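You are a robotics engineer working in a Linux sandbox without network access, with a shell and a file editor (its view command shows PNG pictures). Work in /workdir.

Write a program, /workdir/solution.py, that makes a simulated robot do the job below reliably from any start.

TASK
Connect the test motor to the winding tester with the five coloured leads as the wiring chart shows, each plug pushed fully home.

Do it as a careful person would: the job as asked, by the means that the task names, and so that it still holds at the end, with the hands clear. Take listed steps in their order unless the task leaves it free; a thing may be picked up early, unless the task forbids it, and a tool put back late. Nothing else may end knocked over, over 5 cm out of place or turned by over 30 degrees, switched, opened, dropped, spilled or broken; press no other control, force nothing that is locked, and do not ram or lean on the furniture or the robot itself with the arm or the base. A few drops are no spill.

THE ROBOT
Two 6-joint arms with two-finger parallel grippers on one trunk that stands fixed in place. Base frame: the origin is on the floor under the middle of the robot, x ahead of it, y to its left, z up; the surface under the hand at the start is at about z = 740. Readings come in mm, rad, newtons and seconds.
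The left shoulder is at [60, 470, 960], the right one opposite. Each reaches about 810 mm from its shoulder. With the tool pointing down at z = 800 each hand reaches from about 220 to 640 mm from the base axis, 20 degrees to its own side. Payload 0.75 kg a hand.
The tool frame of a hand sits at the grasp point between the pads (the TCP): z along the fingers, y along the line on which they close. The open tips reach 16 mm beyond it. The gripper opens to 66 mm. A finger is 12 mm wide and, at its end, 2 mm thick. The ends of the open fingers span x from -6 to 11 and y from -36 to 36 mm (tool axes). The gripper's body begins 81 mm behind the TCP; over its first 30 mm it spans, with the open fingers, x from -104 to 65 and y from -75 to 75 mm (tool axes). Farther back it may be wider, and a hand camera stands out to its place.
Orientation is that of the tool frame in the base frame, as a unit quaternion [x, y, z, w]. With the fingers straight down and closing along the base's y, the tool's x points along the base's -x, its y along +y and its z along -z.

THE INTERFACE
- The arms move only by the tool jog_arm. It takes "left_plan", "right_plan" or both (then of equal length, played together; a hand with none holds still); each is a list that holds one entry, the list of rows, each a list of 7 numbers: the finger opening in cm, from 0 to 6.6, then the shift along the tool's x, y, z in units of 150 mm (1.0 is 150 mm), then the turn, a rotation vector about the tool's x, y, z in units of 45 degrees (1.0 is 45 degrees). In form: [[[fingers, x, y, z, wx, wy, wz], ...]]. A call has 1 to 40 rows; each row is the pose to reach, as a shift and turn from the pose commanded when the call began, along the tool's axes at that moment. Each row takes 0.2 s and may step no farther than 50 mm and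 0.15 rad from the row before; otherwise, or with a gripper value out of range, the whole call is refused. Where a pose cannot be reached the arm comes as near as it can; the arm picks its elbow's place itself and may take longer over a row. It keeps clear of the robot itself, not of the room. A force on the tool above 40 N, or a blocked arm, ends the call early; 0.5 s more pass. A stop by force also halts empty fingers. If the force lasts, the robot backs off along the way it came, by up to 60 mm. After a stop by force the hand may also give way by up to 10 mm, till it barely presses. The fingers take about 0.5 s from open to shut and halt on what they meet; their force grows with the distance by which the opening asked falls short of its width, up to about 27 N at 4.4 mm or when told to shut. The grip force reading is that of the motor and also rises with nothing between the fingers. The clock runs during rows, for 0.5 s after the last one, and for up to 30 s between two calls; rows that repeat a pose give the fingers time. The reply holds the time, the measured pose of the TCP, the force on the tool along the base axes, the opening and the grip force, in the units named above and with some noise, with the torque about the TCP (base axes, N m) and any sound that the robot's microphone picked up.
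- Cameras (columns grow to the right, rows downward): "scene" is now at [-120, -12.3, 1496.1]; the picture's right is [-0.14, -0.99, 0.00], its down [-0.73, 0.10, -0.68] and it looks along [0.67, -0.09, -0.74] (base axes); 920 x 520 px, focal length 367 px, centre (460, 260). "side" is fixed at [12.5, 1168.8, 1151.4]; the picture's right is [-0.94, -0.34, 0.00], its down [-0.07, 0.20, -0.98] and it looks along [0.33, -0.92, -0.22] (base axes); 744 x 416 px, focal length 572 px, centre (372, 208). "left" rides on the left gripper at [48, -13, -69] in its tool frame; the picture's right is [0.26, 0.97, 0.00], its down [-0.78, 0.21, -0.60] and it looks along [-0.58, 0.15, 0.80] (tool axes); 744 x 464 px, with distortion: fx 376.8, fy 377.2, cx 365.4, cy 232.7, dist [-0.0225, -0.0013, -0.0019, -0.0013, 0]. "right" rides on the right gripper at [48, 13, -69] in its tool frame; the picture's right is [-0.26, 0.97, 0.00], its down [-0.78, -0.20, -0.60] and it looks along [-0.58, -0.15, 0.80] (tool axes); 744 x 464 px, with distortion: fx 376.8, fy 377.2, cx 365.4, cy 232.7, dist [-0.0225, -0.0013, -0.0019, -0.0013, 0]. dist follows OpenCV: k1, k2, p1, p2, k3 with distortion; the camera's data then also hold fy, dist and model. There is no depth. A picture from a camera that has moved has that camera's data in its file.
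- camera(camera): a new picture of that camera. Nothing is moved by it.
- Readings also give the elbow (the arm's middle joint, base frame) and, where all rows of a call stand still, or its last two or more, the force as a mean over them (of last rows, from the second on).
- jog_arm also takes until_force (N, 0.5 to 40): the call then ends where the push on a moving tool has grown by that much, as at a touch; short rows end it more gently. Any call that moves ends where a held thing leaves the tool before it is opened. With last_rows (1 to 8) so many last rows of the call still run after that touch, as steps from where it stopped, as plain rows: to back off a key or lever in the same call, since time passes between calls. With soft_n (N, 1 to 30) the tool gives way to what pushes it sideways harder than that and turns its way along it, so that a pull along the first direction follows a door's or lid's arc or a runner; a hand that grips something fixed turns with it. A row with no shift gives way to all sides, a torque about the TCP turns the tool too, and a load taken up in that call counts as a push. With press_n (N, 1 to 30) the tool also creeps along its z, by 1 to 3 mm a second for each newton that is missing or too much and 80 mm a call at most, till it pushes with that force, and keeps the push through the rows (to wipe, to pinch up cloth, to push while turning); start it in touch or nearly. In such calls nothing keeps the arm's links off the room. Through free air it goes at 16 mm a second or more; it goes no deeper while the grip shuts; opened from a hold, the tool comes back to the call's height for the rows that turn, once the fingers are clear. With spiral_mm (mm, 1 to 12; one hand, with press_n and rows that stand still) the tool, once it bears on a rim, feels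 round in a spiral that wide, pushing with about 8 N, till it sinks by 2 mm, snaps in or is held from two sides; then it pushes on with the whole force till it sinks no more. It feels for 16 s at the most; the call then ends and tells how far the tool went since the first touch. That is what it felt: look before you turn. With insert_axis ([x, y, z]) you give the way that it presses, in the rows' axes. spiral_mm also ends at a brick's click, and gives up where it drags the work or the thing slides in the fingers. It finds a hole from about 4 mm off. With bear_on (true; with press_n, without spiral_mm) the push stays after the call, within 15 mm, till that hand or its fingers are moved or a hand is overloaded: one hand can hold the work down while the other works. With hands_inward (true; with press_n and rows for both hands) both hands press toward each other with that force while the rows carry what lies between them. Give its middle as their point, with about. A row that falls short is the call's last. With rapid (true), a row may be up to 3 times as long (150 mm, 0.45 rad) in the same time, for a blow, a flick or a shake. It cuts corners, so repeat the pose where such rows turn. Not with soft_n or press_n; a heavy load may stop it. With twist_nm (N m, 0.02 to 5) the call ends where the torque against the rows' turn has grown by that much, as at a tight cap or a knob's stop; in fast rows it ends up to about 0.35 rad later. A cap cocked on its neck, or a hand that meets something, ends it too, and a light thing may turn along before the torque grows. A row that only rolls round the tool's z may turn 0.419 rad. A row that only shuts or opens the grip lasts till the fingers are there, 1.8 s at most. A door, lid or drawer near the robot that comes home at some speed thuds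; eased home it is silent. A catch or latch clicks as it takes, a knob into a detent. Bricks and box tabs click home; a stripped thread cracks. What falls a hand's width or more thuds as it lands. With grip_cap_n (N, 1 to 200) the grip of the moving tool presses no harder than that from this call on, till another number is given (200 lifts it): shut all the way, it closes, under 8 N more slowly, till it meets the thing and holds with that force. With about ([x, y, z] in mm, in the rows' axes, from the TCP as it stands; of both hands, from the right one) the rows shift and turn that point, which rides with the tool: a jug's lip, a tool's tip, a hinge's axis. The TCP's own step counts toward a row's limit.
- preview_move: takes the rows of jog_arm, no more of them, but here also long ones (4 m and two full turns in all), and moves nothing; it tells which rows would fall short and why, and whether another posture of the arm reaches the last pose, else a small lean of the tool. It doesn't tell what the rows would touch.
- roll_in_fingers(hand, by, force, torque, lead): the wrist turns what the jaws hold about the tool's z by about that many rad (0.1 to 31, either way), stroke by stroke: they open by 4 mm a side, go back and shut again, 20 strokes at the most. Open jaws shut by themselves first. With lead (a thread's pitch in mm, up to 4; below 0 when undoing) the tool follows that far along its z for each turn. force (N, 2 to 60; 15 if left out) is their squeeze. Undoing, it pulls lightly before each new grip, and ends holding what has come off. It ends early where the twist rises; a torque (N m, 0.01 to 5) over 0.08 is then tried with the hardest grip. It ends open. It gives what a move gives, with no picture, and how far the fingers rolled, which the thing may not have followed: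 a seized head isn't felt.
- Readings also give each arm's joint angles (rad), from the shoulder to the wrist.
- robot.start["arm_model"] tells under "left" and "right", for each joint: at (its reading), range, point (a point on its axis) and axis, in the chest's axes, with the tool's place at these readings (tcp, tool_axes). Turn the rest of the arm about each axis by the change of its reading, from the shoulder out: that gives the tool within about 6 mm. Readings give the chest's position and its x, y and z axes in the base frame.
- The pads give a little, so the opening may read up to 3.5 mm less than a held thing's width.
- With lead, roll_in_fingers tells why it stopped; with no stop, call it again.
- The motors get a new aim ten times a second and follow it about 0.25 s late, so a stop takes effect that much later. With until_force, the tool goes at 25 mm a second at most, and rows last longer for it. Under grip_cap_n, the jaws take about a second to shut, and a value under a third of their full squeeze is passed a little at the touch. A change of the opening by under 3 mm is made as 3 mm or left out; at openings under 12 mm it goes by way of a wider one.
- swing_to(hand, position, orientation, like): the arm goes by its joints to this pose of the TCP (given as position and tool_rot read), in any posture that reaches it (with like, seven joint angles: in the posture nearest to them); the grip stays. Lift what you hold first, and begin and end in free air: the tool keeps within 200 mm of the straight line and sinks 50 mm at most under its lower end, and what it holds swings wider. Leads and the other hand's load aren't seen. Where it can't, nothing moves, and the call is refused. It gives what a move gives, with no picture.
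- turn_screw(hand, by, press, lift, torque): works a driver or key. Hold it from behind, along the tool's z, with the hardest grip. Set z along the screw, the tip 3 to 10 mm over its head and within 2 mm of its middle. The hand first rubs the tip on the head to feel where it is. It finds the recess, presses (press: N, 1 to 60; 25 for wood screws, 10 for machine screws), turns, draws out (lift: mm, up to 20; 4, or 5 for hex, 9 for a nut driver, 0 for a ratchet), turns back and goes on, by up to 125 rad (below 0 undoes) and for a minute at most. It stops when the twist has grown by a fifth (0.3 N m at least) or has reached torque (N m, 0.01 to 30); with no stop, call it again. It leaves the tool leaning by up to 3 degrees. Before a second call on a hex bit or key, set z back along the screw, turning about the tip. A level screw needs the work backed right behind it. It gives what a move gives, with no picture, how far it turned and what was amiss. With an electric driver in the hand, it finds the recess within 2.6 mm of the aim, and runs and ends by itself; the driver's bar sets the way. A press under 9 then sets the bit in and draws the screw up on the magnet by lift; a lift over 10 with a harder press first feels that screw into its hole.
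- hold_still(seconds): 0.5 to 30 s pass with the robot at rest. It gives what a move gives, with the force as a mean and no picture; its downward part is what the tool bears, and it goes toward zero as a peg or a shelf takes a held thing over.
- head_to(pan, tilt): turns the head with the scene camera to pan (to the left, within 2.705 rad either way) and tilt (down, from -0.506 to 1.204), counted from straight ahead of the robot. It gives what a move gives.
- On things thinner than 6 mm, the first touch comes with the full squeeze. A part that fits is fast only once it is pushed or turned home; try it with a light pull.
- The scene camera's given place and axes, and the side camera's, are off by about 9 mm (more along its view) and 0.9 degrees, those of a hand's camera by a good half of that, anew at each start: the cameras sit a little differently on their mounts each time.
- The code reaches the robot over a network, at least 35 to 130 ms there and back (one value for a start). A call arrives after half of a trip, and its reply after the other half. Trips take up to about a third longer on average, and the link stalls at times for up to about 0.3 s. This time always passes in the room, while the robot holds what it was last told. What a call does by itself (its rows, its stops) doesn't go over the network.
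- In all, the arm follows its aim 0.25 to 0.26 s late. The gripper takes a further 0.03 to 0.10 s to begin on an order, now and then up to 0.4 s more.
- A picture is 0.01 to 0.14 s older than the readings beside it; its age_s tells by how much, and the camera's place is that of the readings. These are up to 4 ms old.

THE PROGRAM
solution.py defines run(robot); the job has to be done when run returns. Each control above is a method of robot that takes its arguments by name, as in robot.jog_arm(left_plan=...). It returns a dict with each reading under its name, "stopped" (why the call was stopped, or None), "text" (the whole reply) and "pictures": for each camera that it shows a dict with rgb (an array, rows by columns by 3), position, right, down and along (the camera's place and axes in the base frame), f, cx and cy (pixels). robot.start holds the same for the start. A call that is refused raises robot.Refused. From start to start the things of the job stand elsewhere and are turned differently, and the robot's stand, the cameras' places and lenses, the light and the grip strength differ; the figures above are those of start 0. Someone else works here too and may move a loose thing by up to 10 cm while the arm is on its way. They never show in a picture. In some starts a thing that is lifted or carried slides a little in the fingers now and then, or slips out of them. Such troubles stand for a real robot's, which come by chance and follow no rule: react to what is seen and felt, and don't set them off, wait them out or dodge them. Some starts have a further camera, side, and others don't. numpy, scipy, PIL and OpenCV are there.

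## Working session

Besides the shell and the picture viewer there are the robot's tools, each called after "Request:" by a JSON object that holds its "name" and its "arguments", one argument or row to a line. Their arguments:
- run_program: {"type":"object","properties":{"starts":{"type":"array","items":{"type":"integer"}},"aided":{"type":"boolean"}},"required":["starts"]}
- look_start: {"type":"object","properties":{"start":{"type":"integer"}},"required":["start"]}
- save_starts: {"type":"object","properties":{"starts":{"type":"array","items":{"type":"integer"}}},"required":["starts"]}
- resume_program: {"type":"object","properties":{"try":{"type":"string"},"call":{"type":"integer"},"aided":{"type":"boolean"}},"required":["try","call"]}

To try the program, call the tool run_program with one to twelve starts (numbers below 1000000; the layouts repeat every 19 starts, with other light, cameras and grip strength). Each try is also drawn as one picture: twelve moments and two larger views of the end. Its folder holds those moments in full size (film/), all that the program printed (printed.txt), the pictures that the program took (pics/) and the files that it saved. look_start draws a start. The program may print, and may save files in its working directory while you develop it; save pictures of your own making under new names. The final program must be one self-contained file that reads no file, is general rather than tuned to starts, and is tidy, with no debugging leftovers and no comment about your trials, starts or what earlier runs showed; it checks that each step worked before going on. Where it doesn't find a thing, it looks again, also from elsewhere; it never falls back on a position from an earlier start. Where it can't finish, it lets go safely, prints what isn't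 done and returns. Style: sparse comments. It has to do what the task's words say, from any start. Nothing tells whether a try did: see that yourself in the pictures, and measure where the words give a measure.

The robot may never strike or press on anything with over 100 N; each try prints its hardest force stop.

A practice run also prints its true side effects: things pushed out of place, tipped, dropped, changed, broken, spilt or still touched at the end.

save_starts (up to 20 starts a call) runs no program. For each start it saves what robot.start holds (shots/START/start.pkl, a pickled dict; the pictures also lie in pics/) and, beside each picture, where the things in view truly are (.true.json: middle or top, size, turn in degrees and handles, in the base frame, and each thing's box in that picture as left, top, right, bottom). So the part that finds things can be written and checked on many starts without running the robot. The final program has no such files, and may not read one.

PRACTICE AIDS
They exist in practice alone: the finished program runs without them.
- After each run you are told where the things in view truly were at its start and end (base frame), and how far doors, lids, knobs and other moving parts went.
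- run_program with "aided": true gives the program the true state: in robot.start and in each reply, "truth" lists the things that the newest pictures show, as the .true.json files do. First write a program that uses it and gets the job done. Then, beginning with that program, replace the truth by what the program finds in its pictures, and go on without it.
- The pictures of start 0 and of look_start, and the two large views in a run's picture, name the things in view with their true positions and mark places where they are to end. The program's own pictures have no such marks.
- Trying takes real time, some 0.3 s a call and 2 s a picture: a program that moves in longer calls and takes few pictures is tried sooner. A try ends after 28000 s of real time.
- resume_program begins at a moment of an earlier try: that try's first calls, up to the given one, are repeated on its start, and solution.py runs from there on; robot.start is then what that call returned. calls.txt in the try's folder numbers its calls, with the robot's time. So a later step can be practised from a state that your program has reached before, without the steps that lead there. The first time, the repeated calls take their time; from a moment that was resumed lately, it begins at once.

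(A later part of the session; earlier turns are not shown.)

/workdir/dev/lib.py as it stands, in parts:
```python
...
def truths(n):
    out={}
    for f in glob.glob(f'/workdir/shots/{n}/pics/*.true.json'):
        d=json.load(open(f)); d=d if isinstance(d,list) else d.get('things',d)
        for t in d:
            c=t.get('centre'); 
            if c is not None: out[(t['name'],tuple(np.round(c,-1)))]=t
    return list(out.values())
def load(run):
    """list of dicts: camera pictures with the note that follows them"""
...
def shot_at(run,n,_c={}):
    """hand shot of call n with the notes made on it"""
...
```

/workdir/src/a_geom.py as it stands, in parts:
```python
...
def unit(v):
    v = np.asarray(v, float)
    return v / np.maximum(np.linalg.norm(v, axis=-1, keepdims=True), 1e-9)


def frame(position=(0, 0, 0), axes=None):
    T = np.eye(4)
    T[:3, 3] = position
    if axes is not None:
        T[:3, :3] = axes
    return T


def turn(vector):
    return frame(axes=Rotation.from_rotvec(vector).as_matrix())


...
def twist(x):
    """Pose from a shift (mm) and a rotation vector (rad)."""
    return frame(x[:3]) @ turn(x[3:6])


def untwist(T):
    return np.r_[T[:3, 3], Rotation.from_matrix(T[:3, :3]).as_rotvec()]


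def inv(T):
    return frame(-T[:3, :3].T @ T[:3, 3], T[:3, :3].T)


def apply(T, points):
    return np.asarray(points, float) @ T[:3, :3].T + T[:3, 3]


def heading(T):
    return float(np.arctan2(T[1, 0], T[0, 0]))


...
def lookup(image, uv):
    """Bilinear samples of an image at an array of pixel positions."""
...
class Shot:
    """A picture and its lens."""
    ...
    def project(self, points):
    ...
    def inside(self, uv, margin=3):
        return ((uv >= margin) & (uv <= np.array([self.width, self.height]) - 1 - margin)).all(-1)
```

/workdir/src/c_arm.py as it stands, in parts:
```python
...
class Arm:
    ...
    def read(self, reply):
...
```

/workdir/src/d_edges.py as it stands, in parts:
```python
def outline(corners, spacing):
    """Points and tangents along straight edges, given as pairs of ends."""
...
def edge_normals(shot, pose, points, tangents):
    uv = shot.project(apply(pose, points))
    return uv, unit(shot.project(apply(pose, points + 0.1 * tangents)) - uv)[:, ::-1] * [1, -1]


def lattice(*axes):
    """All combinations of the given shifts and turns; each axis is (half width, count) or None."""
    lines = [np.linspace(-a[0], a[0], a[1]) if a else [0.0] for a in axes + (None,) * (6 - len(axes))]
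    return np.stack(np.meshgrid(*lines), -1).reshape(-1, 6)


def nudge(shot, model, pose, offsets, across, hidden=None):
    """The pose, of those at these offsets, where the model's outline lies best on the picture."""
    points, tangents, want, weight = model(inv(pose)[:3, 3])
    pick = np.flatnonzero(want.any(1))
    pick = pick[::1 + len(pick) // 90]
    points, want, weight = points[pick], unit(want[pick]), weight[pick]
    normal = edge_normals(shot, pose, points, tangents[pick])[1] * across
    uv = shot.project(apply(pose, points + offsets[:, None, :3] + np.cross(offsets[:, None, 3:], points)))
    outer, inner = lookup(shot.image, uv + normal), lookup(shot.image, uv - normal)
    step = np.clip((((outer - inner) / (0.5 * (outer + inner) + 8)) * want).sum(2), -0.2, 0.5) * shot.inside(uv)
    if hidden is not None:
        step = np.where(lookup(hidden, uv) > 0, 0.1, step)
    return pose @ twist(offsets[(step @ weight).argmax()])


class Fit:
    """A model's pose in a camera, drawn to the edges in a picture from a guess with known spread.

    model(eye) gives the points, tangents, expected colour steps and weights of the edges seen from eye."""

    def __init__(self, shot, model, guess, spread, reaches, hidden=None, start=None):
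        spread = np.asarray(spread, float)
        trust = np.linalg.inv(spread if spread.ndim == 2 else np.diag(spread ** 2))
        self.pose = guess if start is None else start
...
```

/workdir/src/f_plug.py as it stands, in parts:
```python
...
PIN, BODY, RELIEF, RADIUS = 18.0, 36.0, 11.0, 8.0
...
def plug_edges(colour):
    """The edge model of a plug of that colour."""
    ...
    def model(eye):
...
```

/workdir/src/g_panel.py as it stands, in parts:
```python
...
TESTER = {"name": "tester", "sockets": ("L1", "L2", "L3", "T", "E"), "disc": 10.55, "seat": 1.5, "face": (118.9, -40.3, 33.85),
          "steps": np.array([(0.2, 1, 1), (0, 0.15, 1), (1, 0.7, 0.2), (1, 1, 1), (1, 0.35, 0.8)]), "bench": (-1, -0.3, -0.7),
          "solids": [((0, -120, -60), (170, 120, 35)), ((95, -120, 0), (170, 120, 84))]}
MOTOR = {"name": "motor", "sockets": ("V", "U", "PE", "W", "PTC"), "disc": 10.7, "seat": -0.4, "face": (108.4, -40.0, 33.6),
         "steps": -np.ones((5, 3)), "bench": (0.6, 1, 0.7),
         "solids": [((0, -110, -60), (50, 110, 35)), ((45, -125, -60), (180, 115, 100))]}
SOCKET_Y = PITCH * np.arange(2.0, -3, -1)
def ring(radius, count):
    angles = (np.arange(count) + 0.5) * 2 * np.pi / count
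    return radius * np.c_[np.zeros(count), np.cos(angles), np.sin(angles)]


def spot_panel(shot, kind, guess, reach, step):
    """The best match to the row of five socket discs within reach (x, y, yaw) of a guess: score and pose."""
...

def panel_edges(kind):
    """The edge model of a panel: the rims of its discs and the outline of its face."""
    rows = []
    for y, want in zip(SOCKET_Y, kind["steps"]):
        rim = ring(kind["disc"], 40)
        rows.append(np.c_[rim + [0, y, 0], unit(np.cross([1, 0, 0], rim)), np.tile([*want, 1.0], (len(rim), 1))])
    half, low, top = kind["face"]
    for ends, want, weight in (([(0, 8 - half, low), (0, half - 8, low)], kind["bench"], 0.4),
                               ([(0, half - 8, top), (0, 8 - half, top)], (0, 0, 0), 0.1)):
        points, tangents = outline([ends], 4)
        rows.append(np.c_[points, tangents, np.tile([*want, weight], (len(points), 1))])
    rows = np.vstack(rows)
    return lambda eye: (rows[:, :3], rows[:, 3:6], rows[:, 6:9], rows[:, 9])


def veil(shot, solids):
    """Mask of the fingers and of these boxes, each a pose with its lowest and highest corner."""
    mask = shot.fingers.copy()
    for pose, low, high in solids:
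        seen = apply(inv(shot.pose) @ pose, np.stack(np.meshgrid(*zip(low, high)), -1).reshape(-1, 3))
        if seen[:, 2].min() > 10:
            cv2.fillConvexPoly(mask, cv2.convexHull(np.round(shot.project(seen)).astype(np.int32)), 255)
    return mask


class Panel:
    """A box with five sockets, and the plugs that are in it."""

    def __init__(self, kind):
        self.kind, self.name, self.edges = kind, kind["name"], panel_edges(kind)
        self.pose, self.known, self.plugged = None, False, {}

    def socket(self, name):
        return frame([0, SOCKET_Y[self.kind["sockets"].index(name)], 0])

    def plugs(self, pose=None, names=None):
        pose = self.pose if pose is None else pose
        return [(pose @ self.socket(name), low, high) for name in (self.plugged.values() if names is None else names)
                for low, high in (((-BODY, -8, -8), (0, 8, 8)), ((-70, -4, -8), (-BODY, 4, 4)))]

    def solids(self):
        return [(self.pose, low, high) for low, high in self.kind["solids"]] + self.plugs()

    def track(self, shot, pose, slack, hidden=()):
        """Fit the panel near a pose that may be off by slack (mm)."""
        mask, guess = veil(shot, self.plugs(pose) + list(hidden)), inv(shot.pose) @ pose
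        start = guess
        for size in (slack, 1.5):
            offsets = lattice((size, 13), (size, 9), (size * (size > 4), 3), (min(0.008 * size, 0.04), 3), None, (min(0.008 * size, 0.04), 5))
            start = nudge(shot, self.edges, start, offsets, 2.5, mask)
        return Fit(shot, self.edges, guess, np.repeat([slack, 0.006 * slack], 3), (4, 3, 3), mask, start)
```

```bash
cd /workdir && cat dev/show.py dev/lib.py dev/brief.py dev/res.py; awk '$1>=108 && $1<=156' runs/023_start2/notes.txt | cut -c1-170
```

```text
"""python dev/show.py RUN cols scale n n n ..."""
from lib import *
run,cols,scale=sys.argv[1],int(sys.argv[2]),float(sys.argv[3]); ims=[]
for n in sys.argv[4:]:
    r=run
    if ':' in n: r,n=n.split(':')
    sh,N=shot_at(r,int(n)); ims.append(cv2.resize(overlay(sh,N),None,fx=scale,fy=scale,interpolation=cv2.INTER_AREA if scale<1 else cv2.INTER_CUBIC))
montage(ims,cols,'/workdir/view/a.png',sys.argv[4:])
import sys,glob
sys.path.insert(0,'/workdir/dev')
from tools import *
from am import ARM_MODEL
def note(*a,**k): pass
for f in sorted(glob.glob('/workdir/src/[a-z]_*.py')): exec(open(f).read())
def rz(a): return Rot.from_rotvec([0,0,a]).as_matrix()
def ry(a): return Rot.from_rotvec([0,a,0]).as_matrix()
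def rx(a): return Rot.from_rotvec([a,0,0]).as_matrix()
def flip(h,p,r=0):
    h,p,r=np.radians([h,p,r]); return rz(h)@rx(r)@ry(-p)@np.diag([1.,-1,-1])
KIN={s:Kinematics(ARM_MODEL[s],frame([0,0,960])) for s in('left','right')}
def start(n): return pickle.load(open(f'/workdir/shots/{n}/start.pkl','rb'))
def truths(n):
    out={}
    for f in glob.glob(f'/workdir/shots/{n}/pics/*.true.json'):
        d=json.load(open(f)); d=d if isinstance(d,list) else d.get('things',d)
        for t in d:
            c=t.get('centre'); 
            if c is not None: out[(t['name'],tuple(np.round(c,-1)))]=t
    return list(out.values())
def load(run):
    """list of dicts: camera pictures with the note that follows them"""
    st,L=pickle.load(open(f'/workdir/runs/{run}/log.pkl','rb'))
    files=[f for f in sorted(glob.glob(f'/workdir/runs/{run}/pics/*.png'),key=lambda f:int(f.split('/')[-1].split('_')[0])) if not f.split('/')[-1].startswith('000_')]
    out=[]; last=st
    for k,e in enumerate(L):
        if e[0]=='camera':
            cam=e[2]['camera']; d=dict(e[4][cam]); f=files[len(out)]; assert f.endswith(cam+'.png'),(f,cam)
            d.update(file=f,cam=cam,truth=e[3].get('truth'),reading=last,n=e[1])
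            if k+1<len(L) and L[k+1][0]=='note': d.update(tag=L[k+1][2],**L[k+1][3])
            out.append(d)
        elif e[0]!='note': last=e[3]
    return st,L,out
def rgb(d): return cv2.imread(d['file'])[...,::-1]
def shot_of(d): return Shot(dict(d,rgb=rgb(d)))
class FakeArm:
    def __init__(s,side): s.side=side; s.sign=1 if side=='left' else -1
def hand_shots(run):
    st,L,P=load(run); eyes={s:Eye(FakeArm(s)) for s in('left','right')}
    for p in P:
        if p['cam'] in eyes:
            e=eyes[p['cam']]; r=p['reading']; c=p['cam']
            e.arm.pose=p.get('pose',frame(r[c+'_position'],Rot.from_quat(r[c+'_tool_rot']).as_matrix())); e.arm.gap=r[c+'_finger_gap']
            yield p,e,e.adopt(dict(p,rgb=rgb(p)))
def runs_of(*pre): return sorted([f.split('/')[-1] for q in pre for f in glob.glob(f'/workdir/runs/{q}_start*')],key=lambda s:int(s.split('start')[1]))
def bgr(shot,g=0.7): return np.ascontiguousarray((255*(np.clip(shot.image[...,::-1],0,255)/255)**g).astype(np.uint8))
def draw_fit(im,shot,fit,s=1,o=(0,0)):
    uv=shot.project(apply(fit.pose,fit.points))
    for p,g in zip(uv,fit.good):
        cv2.circle(im,tuple(np.round(((p-o+.5)*s-.5)*16).astype(int)),14,(0,255,255) if g else (0,0,255),-1,cv2.LINE_AA,4)
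    return im
def zoom(shot,c,w,h,s,fit=None,g=0.7):
    x=int(np.clip(c[0]-w//2,0,shot.width-w)); y=int(np.clip(c[1]-h//2,0,shot.height-h))
    im=cv2.resize(bgr(shot,g)[y:y+h,x:x+w],None,fx=s,fy=s,interpolation=cv2.INTER_CUBIC)
    for f in (fit if isinstance(fit,list) else [fit]):
        if f is not None and hasattr(f,'points'): draw_fit(im,shot,f,s,(x,y))
    return im

def shot_at(run,n,_c={}):
    """hand shot of call n with the notes made on it"""
    if run not in _c: _c[run]=pickle.load(open(f'/workdir/runs/{run}/log.pkl','rb'))
    st,L=_c[run]
    cams=[e for e in L if e[0]=='camera']; k=[e[1] for e in cams].index(n); cam=cams[k][2]['camera']
    files=[f for f in sorted(glob.glob(f'/workdir/runs/{run}/pics/*.png'),key=lambda f:int(f.split('/')[-1].split('_')[0])) if not f.split('/')[-1].startswith('000_')]
    files=files[-len(cams):]
    d=dict(cams[k][4][cam],rgb=cv2.imread(files[k])[...,::-1]); N={e[2]:e[3] for e in L if e[0]=='note' and e[1]==n}; N['truth']=cams[k][3].get('truth')
    if cam=='scene' or len(N)<2: return Shot(d),N
    s=[v for t,v in N.items() if t!='truth'][0]; e=Eye(FakeArm(cam)); e.arm.pose,e.arm.gap,e.mount,e.share=s['pose'],s['gap'],s['mount'],1
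    return e.adopt(d),N
def overlay(sh,N,kind=None):
    im=bgr(sh,.8)
    for tag,v in N.items():
        if tag!='truth' and v.get('fit'):
            m=plug_edges(v['colour']) if tag in('sight','feel','check') else panel_edges(TESTER if v['side']=='left' else MOTOR)
            P=m(inv(v['fit']['pose'])[:3,3])[0]
            for p in sh.project(apply(v['fit']['pose'],P)): cv2.circle(im,tuple(np.round(p*16).astype(int)),10,(0,255,255),-1,cv2.LINE_AA,4)
    return im
"""one line per job"""
import sys,re,glob
def vec(l): return re.sub(r'\s+',' ',l[l.index('['):l.index(']')+1]).replace('[ ','[').replace(' ]',']')
for pat in sys.argv[1:]:
  for run in sorted(glob.glob(f'/workdir/runs/{pat}*'),key=lambda s:int(s.split('start')[-1])):
    print('==',run.split('/')[-1]); line=''; F=None; first=False; n=0; outs=[]
    for l in open(run+'/notes.txt'):
        w=l.split(); tag=w[2] if w[1] in 'lr' else '!!'
        if tag=='job':
            if line: print(line)
            line=f'{w[0]} {w[1]} {w[3]}>{w[4]}'; F=None; n=0; continue
        if tag in('survey','view','sight','scene'):
            if tag=='sight' and 'None' in l: line+=' MISS@'+w[0]
            if tag=='view' and ('None' in l or float(w[3].split('/')[0])<0.55): line+=' VIEW'+w[3]+'@'+w[0]
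            continue
        if tag=='ground':
            r=[float(x) for x in re.findall(r'\d+\.?\d*',vec(l))]
            if min(r)<16: line+=' room'+vec(l)
            first=True
        elif tag=='shift': line+=' shift@'+w[0]; first=False
        elif tag=='down': pass
        elif tag=='feel':
            if first:
                v=[float(x) for x in re.findall(r'-?\d+\.?\d*',l[l.index('['):])]; first=False
                if abs(v[0])>3 or abs(v[2])>2.5 or abs(v[4])>5: line+=' held x%.1f z%.1f p%.0f g%.1f'%(v[0],v[2],v[4],v[6])
        elif tag=='aim': n+=1
        elif tag=='press':
            f=float(w[4])
            if F is None or (F!=0 and f==0): line+=f' |{n}'; n=0
            F=f; lag=float(w[6]); 
            if line.endswith('SNAP'): line+=' F%.0f lag%.0f n%d'%(F,lag,n)
        elif tag=='check': line+=' '+(w[3][:3] if len(line.split(' out'))>1 or F is None else '')+' out'+w[6]+('' if float(w[4].split('/')[0])>0.4 and float(w[8])>0.6 else '(%s %s)'%(w[4],w[8]))
        elif tag=='!!': line+=' SNAP' if 'snap None' in l else ' <%s@%s>'%(' '.join(w[2:12]),w[0])
        else: line+=' <'+l.strip()+'>'
    print(line); print(open(run+'/printed.txt').read()[-200:].strip().split('\n')[-1])
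"""build a resume probe: python dev/res.py RUN CALL probe.py   (probe defines probe(robot,hands,N))"""
import sys,base64,glob
sys.path.insert(0,'/workdir/dev')
from lib import *
run,call,probe=sys.argv[1],int(sys.argv[2]),sys.argv[3]
st,L=pickle.load(open(f'/workdir/runs/{run}/log.pkl','rb'))
notes={}
for e in L:
    if e[0]=='note' and e[1]<=call and 'all' in e[3]: notes[e[2]]=e[3]; notes['last']=e[3]; at=e[1]
print('state of call',at)
blob=base64.b64encode(pickle.dumps((st['arm_model'],notes))).decode()
s='\n\n'.join(open(f).read() for f in sorted(glob.glob('/workdir/src/[a-z]_*.py')))+open('/workdir/dev/log.py').read()
s+=f'''import base64
MODEL,NOTES=pickle.loads(base64.b64decode("{blob}"))
def run(robot):
    robot=Tap(robot); robot.start=dict(robot.start); robot.start.update(robot.hold_still(seconds=0.5),arm_model=MODEL)
    panels=[Panel(TESTER),Panel(MOTOR)]
    hands=robot.hands=[Hand(robot,side,panel,panels) for side,panel in zip(("left","right"),panels)]
    for h,S in zip(hands,NOTES['last']['all']):
        A=h.arm; A.aim,A.band,A.opening=S['aim'],S['band'],S['opening']; h.eye.mount,h.eye.share=S['mount'],1; h.panel.known=True
        h.held,h.lying,h.panel.pose,h.panel.plugged=S['held'],S['lying'],S['ppose'],S['home']
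    try: probe(robot,hands,NOTES)
    finally: robot.save()
'''+open(probe).read()
open('/workdir/solution.py','w').write(s)
108 r sight black score 0.91 plug [ 477. -288.  741.] -50 0.92/134
108 r ground [22. 22.] gap_to 16.77
111 r sight black score 0.83 plug [ 482. -276.  745.] -48 0.80/117
113 r sight black score 0.83 plug [ 478. -280.  744.] -48 0.74/108
115 r down [ 0.2 -1.3  1.7] F [ 0. -0.  2.]
116 r down [ 0.5 -0.8  1. ] F [-5. -4.  5.]
117 r down [0.5 1.  1.1] F [-6. -3.  6.]
120 r feel black 0.69/77 [ 0.   0.3 -0.6] [12.  1.  0.] gap 14.1
123 r view 0.78/170 roll -0.09 panel [ 526. -152.  779.] -8
123 r feel black 0.79/88 [-0.1  0.1  0.2] [13. -2. -0.] gap 14.1
125 r feel black 0.75/83 [-0.   0.1  0.1] [13. -1. -0.] gap 14.1
125 r aim 0.73/121 [-23.6   8.2  38.4] PTC
127 r feel black 0.73/81 [ 0.1  0.1 -0. ] [13. -1.  0.] gap 14.1
127 r aim 0.72/79 [-8.6  3.3  0.2] PTC
129 r feel black 0.74/82 [ 0.1  0.1 -0.1] [13. -1.  0.] gap 14.1
129 r aim 0.62/70 [-6.2  1.4 -0.9] PTC
131 r feel black 0.70/77 [-0.   0.1  0.1] [13. -1.  0.] gap 14.1
131 r aim 0.54/69 [-2.4  3.   1.4] PTC
133 r feel black 0.73/81 [ 0.1  0.1 -0.2] [13. -1.  0.] gap 14.1
133 r aim 0.69/76 [-9.1  1.3  1. ] PTC
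135 r feel black 0.77/85 [ 0.1  0.1 -0.2] [13. -1.  0.] gap 14.1
135 r aim 0.67/75 [-6.2  0.3  0.4] PTC
137 r feel black 0.76/84 [ 0.1  0.1 -0.3] [13. -0.  0.] gap 14.1
137 r aim 0.58/70 [-2.9  0.9  0.1] PTC
138 r press force 0.00 lag 10.31 F [-2. -2. -0.]
139 r feel black 0.80/89 [ 0.2  0.2 -0.7] [13.  0.  0.] gap 14.1
139 r aim 0.50/66 [-0.6  1.5 -0.5] PTC
140 r press force 0.00 lag 10.15 F [-2. -0.  2.]
141 r feel black 0.80/88 [ 0.1  0.2 -0.6] [13.  1.  0.] gap 14.1
141 r aim 0.49/65 [1.9 0.8 0.8] PTC
142 r press force 0.00 lag 10.66 F [-2. -2.  2.]
143 r feel black 0.82/90 [ 0.1  0.2 -0.7] [13.  1.  0.] gap 14.1
143 r aim 0.49/64 [4.3 0.4 0.3] PTC
144 r press force 3.00 lag 11.68 F [-1. -1. -0.]
145 r feel black 0.85/94 [ 0.1  0.2 -0.7] [13.  1.  0.] gap 14.1
145 r aim 0.53/69 [14.4 -4.5  0.7] PTC
146 r press force 5.00 lag 10.92 F [-1. -0. -0.]
147 r feel black 0.87/97 [ 0.1  0.3 -0.6] [14.  1.  0.] gap 14.1
147 r aim 0.64/75 [25.6 -5.8  3.4] PTC
148 r press force 7.00 lag 16.89 F [-18.  -6.  12.]
149 r feel black 0.88/98 [ 0.1  0.2 -0.7] [14.  1.  0.] gap 14.1
149 r aim 0.69/70 [30.8 -5.4  2.6] PTC
154 r view 0.75/204 roll -0.09 panel [ 524. -152.  782.] -7
154 r check black 0.08/12 out -4.68 tint 0.00
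156 r view 0.77/202 roll -0.00 panel [ 524. -152.  782.] -7
156 r check black 0.23/3 out 16.60 tint 0.00
156 r trouble the black plug is not home
```

```bash
cd /workdir/dev && python show.py 023_start2 3 0.62 123 125 127 137 143 145 147 149 154; grep -n "view" ../runs/023_start2/notes.txt | grep " r " | head -12; python - <<'E'
from lib import *
for t in truths(2):
    if 'motor' in t['name'] or 'tester' in t['name']: print({k:v for k,v in t.items() if k!='box'})
E
```

```text
4:11 r view 0.74/180 roll -0.00 panel [ 557. -150.  781.] -8
97:123 r view 0.78/170 roll -0.09 panel [ 526. -152.  779.] -8
131:154 r view 0.75/204 roll -0.09 panel [ 524. -152.  782.] -7
133:156 r view 0.77/202 roll -0.00 panel [ 524. -152.  782.] -7
194:236 r view 0.60/131 roll -0.00 panel [ 524. -152.  779.] -7
235:269 r view 0.65/182 roll -0.09 panel [ 524. -152.  780.] -7
330:380 r view 0.76/160 roll -0.00 panel [ 524. -152.  781.] -7
380:422 r view 0.74/170 roll -0.00 panel [ 529. -112.  782.] -7
439:488 r view 0.71/122 roll -0.00 panel [ 529. -112.  780.] -7
477:519 r view 0.72/157 roll -0.00 panel [ 530. -112.  776.] -7
541:634 r view 0.66/101 roll -0.00 panel [ 531. -112.  776.] -8
592:677 r view 0.64/118 roll -0.00 panel [ 530. -111.  777.] -7
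{'name': 'winding tester', 'centre': [637.0, 184.0, 802.0], 'size': [240.0, 170.0, 124.0], 'yaw': -85.0, 'tilt': 0, 'foot_top_z': [740.0, 864.0]}
```

View /workdir/view/a.png

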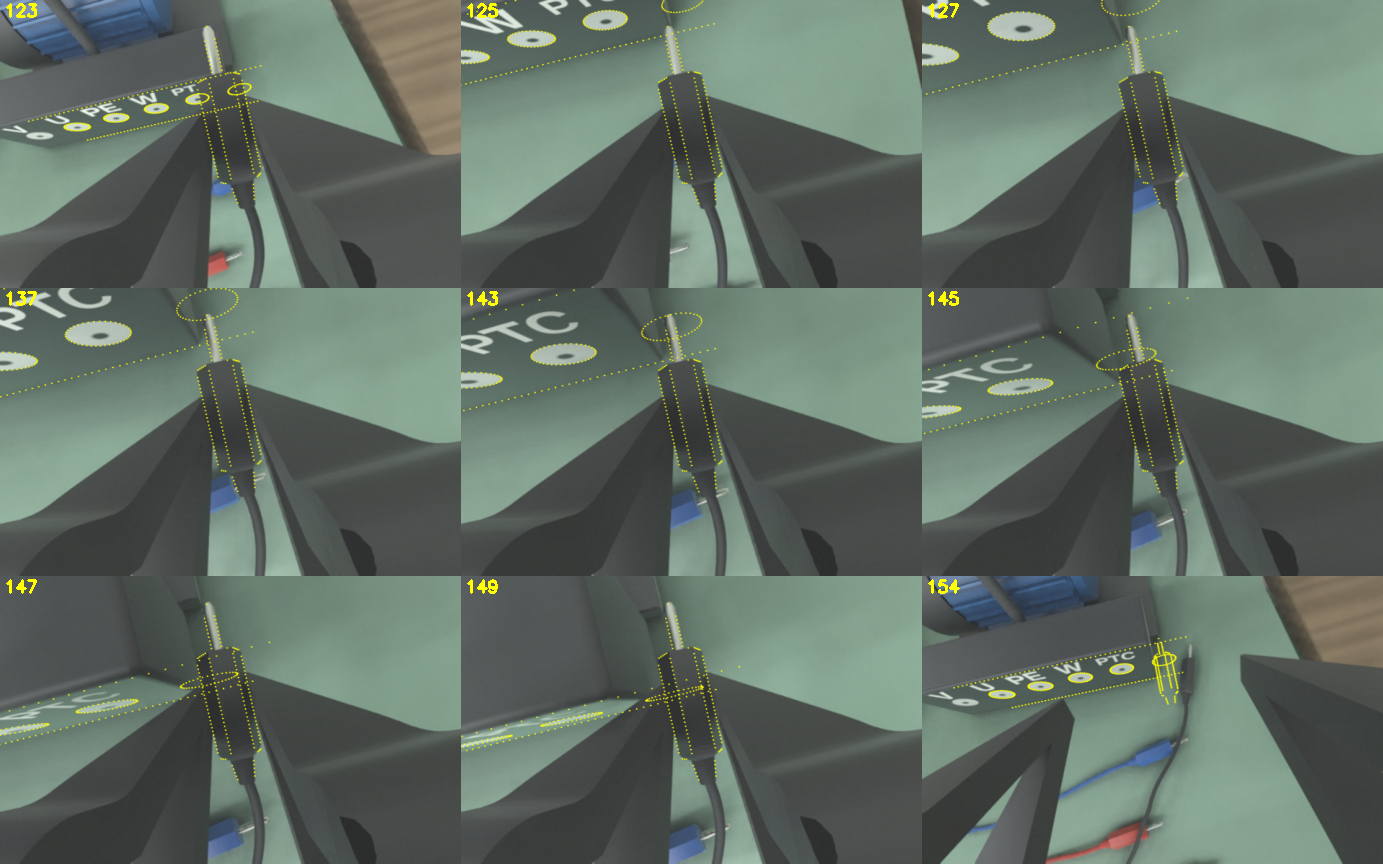

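```bash
cd /workdir/dev && grep -h " view " ../runs/023_start0/notes.txt | grep " r "; grep -h " view " ../runs/023_start1/notes.txt | grep " r "; python show.py 023_start2 3 0.62 11 422 519 634 677 $(grep -h " r view " ../runs/023_start0/notes.txt | tail -2 | awk '{print "023_start0:"$1}') $(grep -h " r view " ../runs/023_start1/notes.txt | tail -2 | awk '{print "023_start1:"$1}')
```

```text
11 r view 0.78/225 roll -0.00 panel [ 554. -183.  781.] -6
138 r view 0.76/177 roll -0.09 panel [ 548. -183.  781.] -3
167 r view 0.78/215 roll -0.09 panel [ 546. -183.  778.] -3
242 r view 0.79/160 roll -0.00 panel [ 546. -183.  778.] -3
269 r view 0.75/178 roll -0.00 panel [ 548. -182.  780.] -3
334 r view 0.73/155 roll -0.00 panel [ 547. -182.  779.] -3
367 r view 0.73/152 roll -0.00 panel [ 549. -182.  783.] -3
436 r view 0.46/66 roll -0.00 panel [ 549. -183.  784.] -3
473 r view 0.68/107 roll -0.00 panel [ 549. -184.  790.] -1
543 r view 0.71/119 roll -0.00 panel [ 548. -183.  782.] -3
574 r view 0.67/111 roll -0.00 panel [ 550. -183.  785.] -3
580 r view 0.15/21 roll -0.00 panel [ 550. -183.  786.] -3
11 r view 0.83/244 roll -0.00 panel [ 542. -147.  781.] -14
141 r view 0.83/181 roll -0.00 panel [ 536. -122.  783.] -11
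189 r view 0.84/233 roll -0.00 panel [ 532. -120.  781.] -11
373 r view 0.77/171 roll -0.00 panel [ 532. -120.  781.] -11
418 r view 0.80/196 roll -0.00 panel [ 538. -122.  784.] -11
482 r view 0.75/124 roll -0.00 panel [ 539. -123.  784.] -11
517 r view 0.76/162 roll -0.00 panel [ 536. -122.  783.] -11
585 r view 0.80/159 roll 0.09 panel [ 536. -121.  783.] -11
626 r view 0.72/142 roll 0.09 panel [ 539. -122.  784.] -11
660 r view 0.14/13 roll -0.00 panel [ 540. -123.  784.] -11
672 r view 0.64/84 roll -0.00 panel [ 569. -153.  781.] -14
706 r view 0.56/54 roll -0.00 panel [ 536. -124.  783.] -11
739 r view 0.66/96 roll -0.00 panel [ 534. -121.  782.] -11
745 r view 0.72/143 roll -0.00 panel [ 534. -121.  782.] -11
```

View /workdir/view/a.png

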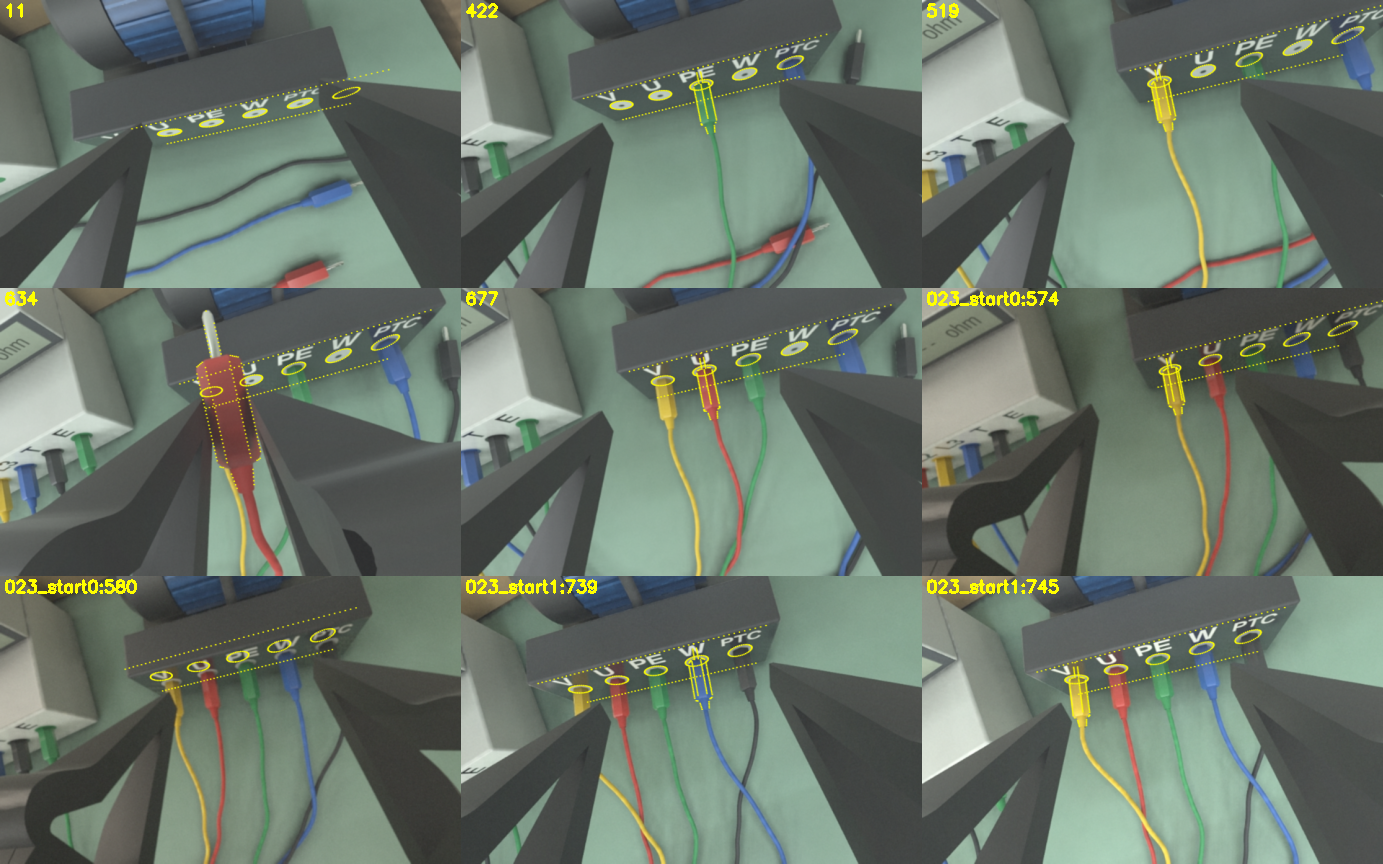

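```bash
cd /workdir && cp -r src dev/src_023 && python - <<'E'
import re
p='/workdir/src/d_edges.py'; s=open(p).read()
a=s.index('def nudge('); b=s.index('class Fit:')
s=s[:a]+'''def match(shot, model, pose, offsets, across, hidden=None):
    """The pose, of those at these offsets, where the model's outline lies best on the picture, and its score."""
    points, tangents, want, weight = model(inv(pose)[:3, 3])
    pick = np.flatnonzero(want.any(1))
    pick = pick[::1 + len(pick) // 130]
    points, want, weight = points[pick], unit(want[pick]), weight[pick] / weight[pick].sum()
    normal = edge_normals(shot, pose, points, tangents[pick])[1] * across
    scores = []
    for part in np.array_split(offsets, 1 + len(offsets) // 1000):
        uv = shot.project(apply(pose, points + part[:, None, :3] + np.cross(part[:, None, 3:], points)))
        outer, inner = lookup(shot.image, uv + normal), lookup(shot.image, uv - normal)
        step = np.clip((((outer - inner) / (0.5 * (outer + inner) + 8)) * want).sum(2), -0.2, 0.5) * shot.inside(uv)
        scores.append((step if hidden is None else np.where(lookup(hidden, uv) > 0, 0.1, step)) @ weight)
    scores = np.concatenate(scores)
    return pose @ twist(offsets[scores.argmax()]), float(scores.max())


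def nudge(*args):
    return match(*args)[0]


'''+s[b:]
open(p,'w').write(s)
p='/workdir/src/g_panel.py'; s=open(p).read()
a=s.index('def panel_edges('); b=s.index('def veil(')
s=s[:a]+'''def panel_edges(kind):
    """Edge rows of a panel: the rims of its discs, and the outline of its box."""
    rows = []
    for y, want in zip(SOCKET_Y, kind["steps"]):
        rim = ring(kind["disc"], 40)
        rows.append(np.c_[rim + [0, y, 0], unit(np.cross([1, 0, 0], rim)), np.tile([*want, 1.0], (len(rim), 1))])
    half, low, top = kind["face"]
    sides = [[(0, half, low + 6), (0, half, top - 3)], [(3, half, top), (35, half, top)],
             [(35, -half, top), (3, -half, top)], [(0, -half, top - 3), (0, -half, low + 6)]]
    for ends, want, weight in (([[(0, 8 - half, low), (0, half - 8, low)]], kind["bench"], 0.4), (sides, kind["bench"], 0.5),
                               ([[(0, half - 8, top), (0, 8 - half, top)]], (0, 0, 0), 0.1)):
        points, tangents = outline(ends, 4)
        rows.append(np.c_[points, tangents, np.tile([*want, weight], (len(points), 1))])
    return np.vstack(rows)


'''+s[b:]
a=s.index('class Panel:')
s=s[:a]+'''class Panel:
    """A box with five sockets. plugged maps colours to sockets; home holds the colours that were seen fully in."""

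    def __init__(self, kind):
        self.kind, self.name, self.rows = kind, kind["name"], panel_edges(kind)
        self.pose, self.known, self.plugged, self.home = None, False, {}, set()

    def socket(self, name):
        return frame([0, SOCKET_Y[self.kind["sockets"].index(name)], 0])

    def plugs(self, names=None):
        return [(self.pose @ self.socket(name), low, high) for name in (self.plugged.values() if names is None else names)
                for low, high in (((-BODY, -8, -8), (0, 8, 8)), ((-70, -4, -8), (-BODY, 4, 4)))]

    def solids(self):
        return [(self.pose, low, high) for low, high in self.kind["solids"]] + self.plugs()

    def edges(self, eye):
        """The panel's edges that show from eye; from afar, those of the seated plugs too."""
        half = self.kind["face"][0]
        rows = self.rows[(np.abs(self.rows[:, 1]) < half - 1) | (np.sign(self.rows[:, 1]) * eye[1] < half - 8)]
        seated = []
        for colour, name in self.plugged.items():
            centre = self.socket(name)[:3, 3] + [self.kind["seat"], 0, 0]
            start, ray = rows[:, :3] - centre, eye - rows[:, :3]
            nearest = start + ray * np.maximum(-(start * ray)[:, 1:].sum(1) / (ray[:, 1:] ** 2).sum(1), 0)[:, None]
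            rows = rows[(np.linalg.norm(nearest[:, 1:], axis=1) > RADIUS + 1.5) | (nearest[:, 0] < -70)]
            if colour in self.home and eye[2] > 105:
                points, tangents, want, weight = plug_edges(colour)(eye - centre)
                seated.append(np.c_[points + centre, tangents, want, weight * 0.5][want.any(1) & (points[:, 0] < -3)][::3])
        rows = np.vstack([rows, *seated])
        return rows[:, :3], rows[:, 3:6], rows[:, 6:9], rows[:, 9]

    def track(self, shot, pose, slack, hidden=()):
        """Fit the panel near a pose that may be off by slack (mm)."""
        mask, guess = veil(shot, hidden), inv(shot.pose) @ pose
        start = guess
        for size in (slack, 1.5):
            offsets = lattice((size, 13), (size, 9), (size * (size > 4), 3), (min(0.008 * size, 0.04), 3), None, (min(0.008 * size, 0.04), 5))
            start = nudge(shot, self.edges, start, offsets, 2.5, mask)
        return Fit(shot, self.edges, guess, np.repeat([slack, 0.006 * slack], 3), (4, 3, 3), mask, start)

    def search(self, shot, pose, reach, across, hidden=()):
        """The best match to the panel within reach (x, y, z, yaw) of a pose, and its score."""
        mask, view = veil(shot, hidden), inv(shot.pose) @ pose
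        offsets = lattice(*((size, 1 + int(2 * size / step)) for size, step in zip(reach, (3, 4, 10))))
        found, score = max((match(shot, self.edges, view @ turn([0, 0, yaw]), offsets, across, mask)
                            for yaw in np.linspace(-reach[3], reach[3], 1 + int(50 * reach[3]))), key=lambda result: result[1])
        return shot.pose @ found, score
'''
open(p,'w').write(s)
E
cat > dev/v1.py <<'E'
from lib import *
import time
def views(run):
    st,L=pickle.load(open(f'/workdir/runs/{run}/log.pkl','rb'))
    return [e[1] for e in L if e[0]=='note' and e[2]=='view']
def in_hand(s):
    if s['held'] is None: return []
    plug=s['pose']@s['held']
    return [(plug, (-BODY, -8, -8), (0.5, 8, 8)), (plug, (0, -2.6, -2.6), (PIN + 0.5, 2.6, 2.6))]
def panel_of(s,N):
    P=Panel(TESTER if s['side']=='left' else MOTOR); P.plugged=dict(s['home']); P.home=set(P.plugged)-({N['check']['colour']} if 'check' in N else set()); return P
if __name__=='__main__':
  ims=[];lab=[]
  for run in sys.argv[1:]:
    for n in views(run):
        sh,N=shot_at(run,n); s=N['view']; P=panel_of(s,N)
        t=time.time(); f=P.track(sh,s['panel'],10,in_hand(s)); t1=time.time()
        pose,score=P.search(sh,s['panel'],(48,48,10,0.12),3,in_hand(s)); t2=time.time()
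        g=P.track(sh,pose,7,in_hand(s))
        d=untwist(inv(f.pose)@g.pose)[:3]; o=untwist(inv(s['fit']['pose'])@g.pose)[:3] if s['fit'] else np.zeros(3)
        print(run[-2:],n,s['side'][0],len(P.plugged),'H' if s['held'] is not None else ' ','old %.2f'%(s['fit'] or {'share':0})['share'],'track %.2f/%d'%(f.share,f.count),'search %.2f %.2f/%d'%(score,g.share,g.count),d.round(1) if abs(d).max()>1 else '','old',o.round(1) if abs(o).max()>1 else '', flush=True)
    print('%.1f %.1f'%(t1-t,t2-t1))
E
cd dev && python v1.py 023_start0 023_start2
```

```text
t0 7 l 0   old 0.87 track 0.83/253 search 0.41 0.83/254  old 
t0 11 r 0   old 0.78 track 0.80/261 search 0.40 0.80/262  old 
t0 55 l 0 H old 0.88 track 0.87/250 search 0.41 0.87/250  old 
t0 86 l 1   old 0.90 track 0.89/290 search 0.49 0.89/290  old 
t0 138 r 0 H old 0.76 track 0.75/210 search 0.36 0.74/207  old 
t0 167 r 1   old 0.78 track 0.78/255 search 0.44 0.78/254  old 
t0 184 l 1 H old 0.87 track 0.84/243 search 0.40 0.84/243  old 
t0 225 l 2   old 0.90 track 0.87/287 search 0.49 0.87/287  old 
t0 242 r 1 H old 0.79 track 0.80/211 search 0.34 0.80/213  old 
t0 269 r 2   old 0.75 track 0.78/253 search 0.43 0.78/253  old 
t0 286 l 2 H old 0.85 track 0.88/225 search 0.38 0.88/225  old [-0.5  0.5  1.2]
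t0 315 l 3   old 0.90 track 0.87/279 search 0.48 0.87/279  old 
t0 334 r 2 H old 0.73 track 0.79/236 search 0.33 0.79/236  old 
t0 367 r 3   old 0.73 track 0.79/242 search 0.42 0.79/242  old 
t0 384 l 3 H old 0.94 track 0.84/254 search 0.38 0.84/254  old 
t0 419 l 4   old 0.90 track 0.83/248 search 0.45 0.83/248  old 
t0 436 r 3 H old 0.46 track 0.77/210 search 0.32 0.77/210  old [-0.7  1.7 -8. ]
t0 473 r 4   old 0.68 track 0.76/238 search 0.32 0.77/242  old 
t0 491 l 4 H old 0.77 track 0.79/209 search 0.37 0.79/209  old 
t0 526 l 5   old 0.84 track 0.79/249 search 0.46 0.79/249  old 
t0 543 r 4 H old 0.71 track 0.77/219 search 0.30 0.76/218  old 
t0 574 r 5   old 0.67 track 0.77/231 search 0.40 0.77/230  old 
t0 577 l 5   old 0.88 track 0.84/266 search 0.45 0.84/266  old 
t0 580 r 5   old 0.15 track 0.75/246 search 0.38 0.75/248  old [ -3.9  -5.5 -12.4]
0.2 0.3
t2 7 l 0   old 0.84 track 0.16/52 search 0.36 0.80/215 [-22.1   4.1   0. ] old 
t2 11 r 0   old 0.74 track 0.09/31 search 0.27 0.70/185 [-26.5  29.9   3.9] old [ 0.  40.  -0.1]
t2 56 l 0 H old 0.83 track 0.81/201 search 0.34 0.81/202  old 
t2 87 l 1   old 0.88 track 0.86/271 search 0.48 0.86/271  old 
t2 123 r 0 H old 0.78 track 0.65/173 search 0.39 0.85/231 [-0.5 39.5  1. ] old [-0.4 39.5  1. ]
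t2 154 r 1   old 0.75 track 0.64/208 search 0.44 0.84/238 [ 0.1 40.1 -0.2] old [ 0.  40.  -0.1]
t2 156 r 1   old 0.77 track 0.64/208 search 0.43 0.80/258 [ 0.1 40.  -0.2] old [ 0.1 40.  -0.2]
t2 175 l 1 H old 0.87 track 0.83/208 search 0.38 0.83/208  old 
t2 202 l 2   old 0.87 track 0.84/267 search 0.47 0.84/267  old 
t2 236 r 0 H old 0.60 track 0.51/136 search 0.37 0.74/196 [-0.2 39.9  0.4] old [-0.1 39.9  0.2]
t2 269 r 1   old 0.65 track 0.57/186 search 0.41 0.75/245 [-0.  40.   0.1] old [ 0.  40.   0.1]
t2 286 l 2 H old 0.88 track 0.88/220 search 0.34 0.88/220  old 
t2 313 l 3   old 0.86 track 0.85/272 search 0.47 0.85/272  old 
t2 340 l 3 H old 0.86 track 0.88/226 search 0.33 0.85/220  old 
t2 363 l 4   old 0.88 track 0.86/238 search 0.44 0.86/238  old 
t2 380 r 1 H old 0.76 track 0.48/120 search 0.33 0.74/191 [ 0. 40. -0.] old 
t2 422 r 2   old 0.74 track 0.70/226 search 0.38 0.70/227  old 
t2 439 l 4 H old 0.84 track 0.79/180 search 0.32 0.79/180  old 
t2 470 l 5   old 0.85 track 0.80/252 search 0.45 0.80/252  old 
t2 488 r 2 H old 0.71 track 0.67/180 search 0.27 0.67/178  old 
t2 519 r 3   old 0.72 track 0.69/197 search 0.37 0.69/197  old 
t2 634 r 3 H old 0.66 track 0.61/146 search 0.29 0.61/147  old 
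t2 677 r 4   old 0.64 track 0.69/213 search 0.37 0.69/213  old 
t2 736 l 5   old 0.78 track 0.80/245 search 0.44 0.80/245  old 
t2 739 r 4   old 0.68 track 0.69/227 search 0.41 0.69/227  old 
t2 741 r 4   old 0.69 track 0.65/212 search 0.39 0.65/212  old 
0.2 0.3
```

```bash
cd /workdir/dev && cat > v2.py <<'E'
from lib import *
import time
for n in range(19):
    st=start(n); sh=Shot(st['pictures']['scene']); sh.fingers=np.zeros((sh.height,sh.width),np.uint8); T=truths(n); out=[]
    for kind,sign,name,back in((TESTER,1,'tester',85),(MOTOR,-1,'motor',90)):
        t=[x for x in T if name in x['name']]
        g=frame([540,sign*140,781]); t0=time.time()
        s0,p0=spot_panel(sh,kind,g,(110,220,0.42),3)
        p1,s1=Panel(kind).search(sh,g,(110,220,0,0.42),1.5)
        tr=''
        if t: yaw=np.radians(t[0]['yaw']+90); tr='true %s %.0f'%((np.array(t[0]['centre'][:2])-back*np.array([np.cos(yaw),np.sin(yaw)])).round(),np.degrees(yaw))
        out.append('%.2f %s %.0f | %.2f %s %.0f %s'%(s0,p0[:2,3].round(),np.degrees(heading(p0)),s1,p1[:2,3].round(),np.degrees(heading(p1)),tr))
    print(n,'  ||  '.join(out),'%.1f'%(time.time()-t0),flush=True)
E
python v2.py
```

```text
0 0.90 [554. 142.] 6 | 0.45 [553. 145.] 6   ||  0.98 [ 554. -183.] -6 | 0.48 [ 555. -186.] -6 true [ 546. -179.] -5 2.2
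1 0.97 [518. 124.] 4 | 0.50 [519. 122.] 6   ||  0.99 [ 542. -147.] -14 | 0.49 [ 543. -149.] -13 true [ 541. -134.] -14 2.2
2 0.95 [572. 166.] 6 | 0.50 [572. 167.] 6 true [552. 177.] 5  ||  0.90 [ 557. -153.] -8 | 0.46 [ 558. -155.] -8  2.0
3 0.91 [524. 229.] -8 | 0.50 [524. 231.] -8   ||  1.00 [ 491. -102.] 0 | 0.49 [ 489. -101.] 1 true [ 505. -105.] 1 2.0
4 0.95 [566. 139.] 0 | 0.50 [566. 139.] -1   ||  0.99 [ 521. -180.] 4 | 0.49 [ 523. -181.] 3 true [ 509. -160.] 5 2.0
5 0.83 [530. 130.] 10 | 0.45 [532. 126.] 10 true [547. 129.] 11  ||  0.97 [ 515. -162.] 14 | 0.50 [ 514. -164.] 15  2.2
6 0.89 [533. 127.] -4 | 0.49 [531. 129.] -6   ||  0.73 [ 545. -174.] 6 | 0.39 [ 545. -172.] 6 true [ 552. -168.] 6 2.3
7 0.83 [551. 136.] 4 | 0.46 [551. 137.] 3   ||  0.98 [ 545. -183.] -4 | 0.48 [ 544. -184.] -1 true [ 518. -195.] -5 2.1
8 0.81 [524. 262.] -4 | 0.49 [526. 262.] -6   ||  0.99 [521. -27.] 2 | 0.49 [521. -24.] 1 true [510. -30.] 2 1.8
9 0.92 [530. 163.] -8 | 0.49 [532. 161.] -6   ||  0.96 [ 530. -120.] 2 | 0.49 [ 531. -120.] 3 true [ 541. -125.] 3 1.9
10 0.86 [539. 112.] -6 | 0.49 [538. 112.] -8   ||  0.97 [ 548. -204.] -4 | 0.49 [ 547. -205.] -3 true [ 555. -185.] -4 1.8
11 0.94 [536. 100.] 2 | 0.50 [535. 100.] 3   ||  0.98 [ 524. -216.] -6 | 0.47 [ 522. -215.] -6 true [ 521. -238.] -6 1.9
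12 0.90 [521.  91.] 10 | 0.49 [520.  92.] 10 true [529.  86.] 10  ||  0.95 [ 521. -165.] -6 | 0.45 [ 521. -166.] -6  2.1
13 0.95 [563. 226.] 4 | 0.50 [563. 230.] 3   ||  0.99 [554. -57.] -6 | 0.49 [553. -57.] -3 true [545. -53.] -5 2.2
14 0.81 [530.  70.] -8 | 0.42 [531.  68.] -8 true [553.  69.] -9  ||  0.97 [ 512. -228.] -10 | 0.46 [ 514. -225.] -8  2.2
15 0.82 [569. 166.] 0 | 0.45 [568. 165.] 1   ||  1.00 [ 524. -147.] 2 | 0.49 [ 524. -148.] 1 true [ 518. -154.] 3 2.2
16 0.87 [530.  19.] 4 | 0.47 [532.  19.] 6 true [536.   1.] 6  ||  0.98 [ 530. -228.] -2 | 0.48 [ 531. -228.] -1  2.1
17 0.89 [509. 142.] 6 | 0.50 [508. 141.] 6   ||  0.89 [ 491. -177.] 0 | 0.45 [ 492. -179.] -1 true [ 509. -174.] 1 2.2
18 0.90 [521. 178.] -4 | 0.50 [520. 177.] -3 true [518. 183.] -5  ||  0.98 [ 518. -108.] -4 | 0.49 [ 519. -111.] -3  2.2
```

```bash
cd /workdir && python dev/brief.py 023_start1 023_start4 | cut -c1-260; awk '$1>=20 && $1<=60' runs/023_start4/notes.txt | cut -c1-150
```

```text
== 023_start1
22 l black>T shift@24 |4 SNAP F9 lag34 n9  out-0.35
89 r black>PTC shift@91 shift@110 |4 SNAP F11 lag33 n16  out-0.26
190 l blue>L3 |4 SNAP F7 lag27 n5  out-0.77
232 r blue>W shift@234 shift@251 shift@268 shift@284 <299 r trouble the blue plug could not be laid clear>
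302 l red>L1 |8 SNAP F7 lag19 n7  out-0.39
356 r red>U |9 SNAP F11 lag51 n10  out0.11
419 l green>E |4 SNAP F11 lag47 n8  out-0.54
467 r green>PE |8 SNAP F9 lag37 n6  out0.03
518 l yellow>L2 |4 SNAP F9 lag29 n7  out-0.36
566 r yellow>V held x3.2 z-1.2 p1 g14.5 |9 SNAP F11 lag55 n8  out0.06
627 r blue>W shift@629 VIEW0.14/13@660 <660 r trouble the motor is not where it was>
669 r blue>W shift@675 |5 SNAP F11 lag37 n8  out0.07 bla out-0.16 blu out-0.66 red out-0.69 gre out-0.29 yel out-0.52 bla out-0.01 blu out0.05 red out-0.02 gre out-0.06 yel out0.02
not done: []
== 023_start4
22 l black>T shift@24 <None stopped in row 1 (left hand): the force on@38> held x3.9 z-1.0 p3 g14.6 |10 SNAP F7 lag22 n5  out1.47
94 r black>PTC shift@96 shift@113 shift@130 shift@146 <160 r trouble the black plug could not be laid clear>
163 l blue>L3 |6 SNAP F7 lag19 n4  out-0.68
207 r blue>W |10 SNAP F7 lag20 n7  out0.15
265 l red>L1 held x4.3 z-0.4 p2 g14.6 |4 SNAP F7 lag14 n4  out-0.60
305 r red>U |4 SNAP F7 lag23 n8  out0.06
353 l green>E |4 SNAP F9 lag33 n6  out-0.57
398 r green>PE |7 SNAP F7 lag24 n6  out0.27
450 l yellow>L2 held x4.4 z-0.8 p2 g14.6 |4 SNAP F7 lag18 n5  out-0.36
495 r yellow>V |5 SNAP F7 lag28 n4  out0.09
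539 r black>PTC shift@541 VIEW0.36/48@572 <572 r trouble the motor is not where it was>
581 r black>PTC VIEW0.54/71@584 shift@597 VIEW0.25/26@627 <627 r trouble the motor is not where it was>
636 r black>PTC VIEW0.42/38@649 VIEW0.47/40@654
<run_path>.Trouble: the motor cannot be found
21 r survey red score 1.00 plug [ 398. -264.  747.] -84
21 r survey yellow score 1.00 plug [ 272. -388.  747.] -90
21 r survey blue score 1.00 plug [ 420. -371.  747.] -90
21 r survey black score 0.91 plug [ 494. -336.  747.] -84
21 r survey green score 1.00 plug [ 369. -374.  747.] -84
22 l job black T set()
24 l sight black score 0.91 plug [459. 296. 747.] 96 0.71/105
24 l ground [22. 22.] gap_to 0.00
24 l shift plug [450. 308. 735.] 96 place [458. 307. 735.] 70 grasp [-17.   0.  10.] 0
27 l sight black score 0.93 plug [450. 308. 735.] 96 0.67/99
29 l sight black score 0.85 plug [455. 314. 744.] 98 0.75/110
31 l down [-0.8  0.9  1.5] F [-2.  1.  2.]
32 l down [-0.8  0.1 -0.2] F [ 0. -0.  4.]
35 l feel black 0.70/72 [ 0.1 -0.1  7.1] [  0. -22.   0.] gap 14.6
38    !! None stopped in row 1 (left hand): the force on the tool passed its limit at 40 N (the readings are from after the stop); the commanded pose 
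41 l sight black score 0.88 plug [458. 307. 735.] 70 0.68/100
41 l ground [22. 22.] gap_to 25.59
44 l sight black score 0.90 plug [447. 300. 736.] 78 0.69/102
46 l sight black score 0.83 plug [449. 308. 738.] 80 0.76/111
48 l down [-2.6 -4.1  3.4] F [-3.  3.  2.]
49 l down [-1.7 -2.9  1.3] F [ 1. -0.  0.]
50 l down [-1.6 -2.8  1.2] F [ 1. -2.  3.]
53 l feel black 0.76/83 [ 3.9  0.4 -1. ] [-1.  3.  1.] gap 14.6
56 l view 0.81/174 roll 0.00 panel [534. 149. 775.] 2
56 l feel black 0.71/77 [ 3.9  0.4 -1.3] [-1.  5.  1.] gap 14.6
58 l feel black 0.76/82 [ 3.8  0.3 -1.3] [-1.  5.  1.] gap 14.6
58 l aim 0.93/155 [-21.3  -2.1  41.3] T
60 l feel black 0.75/82 [ 3.8  0.3 -1.3] [-1.  5.  1.] gap 14.6
60 l aim 1.00/107 [-10.   -2.6   2.9] T
```

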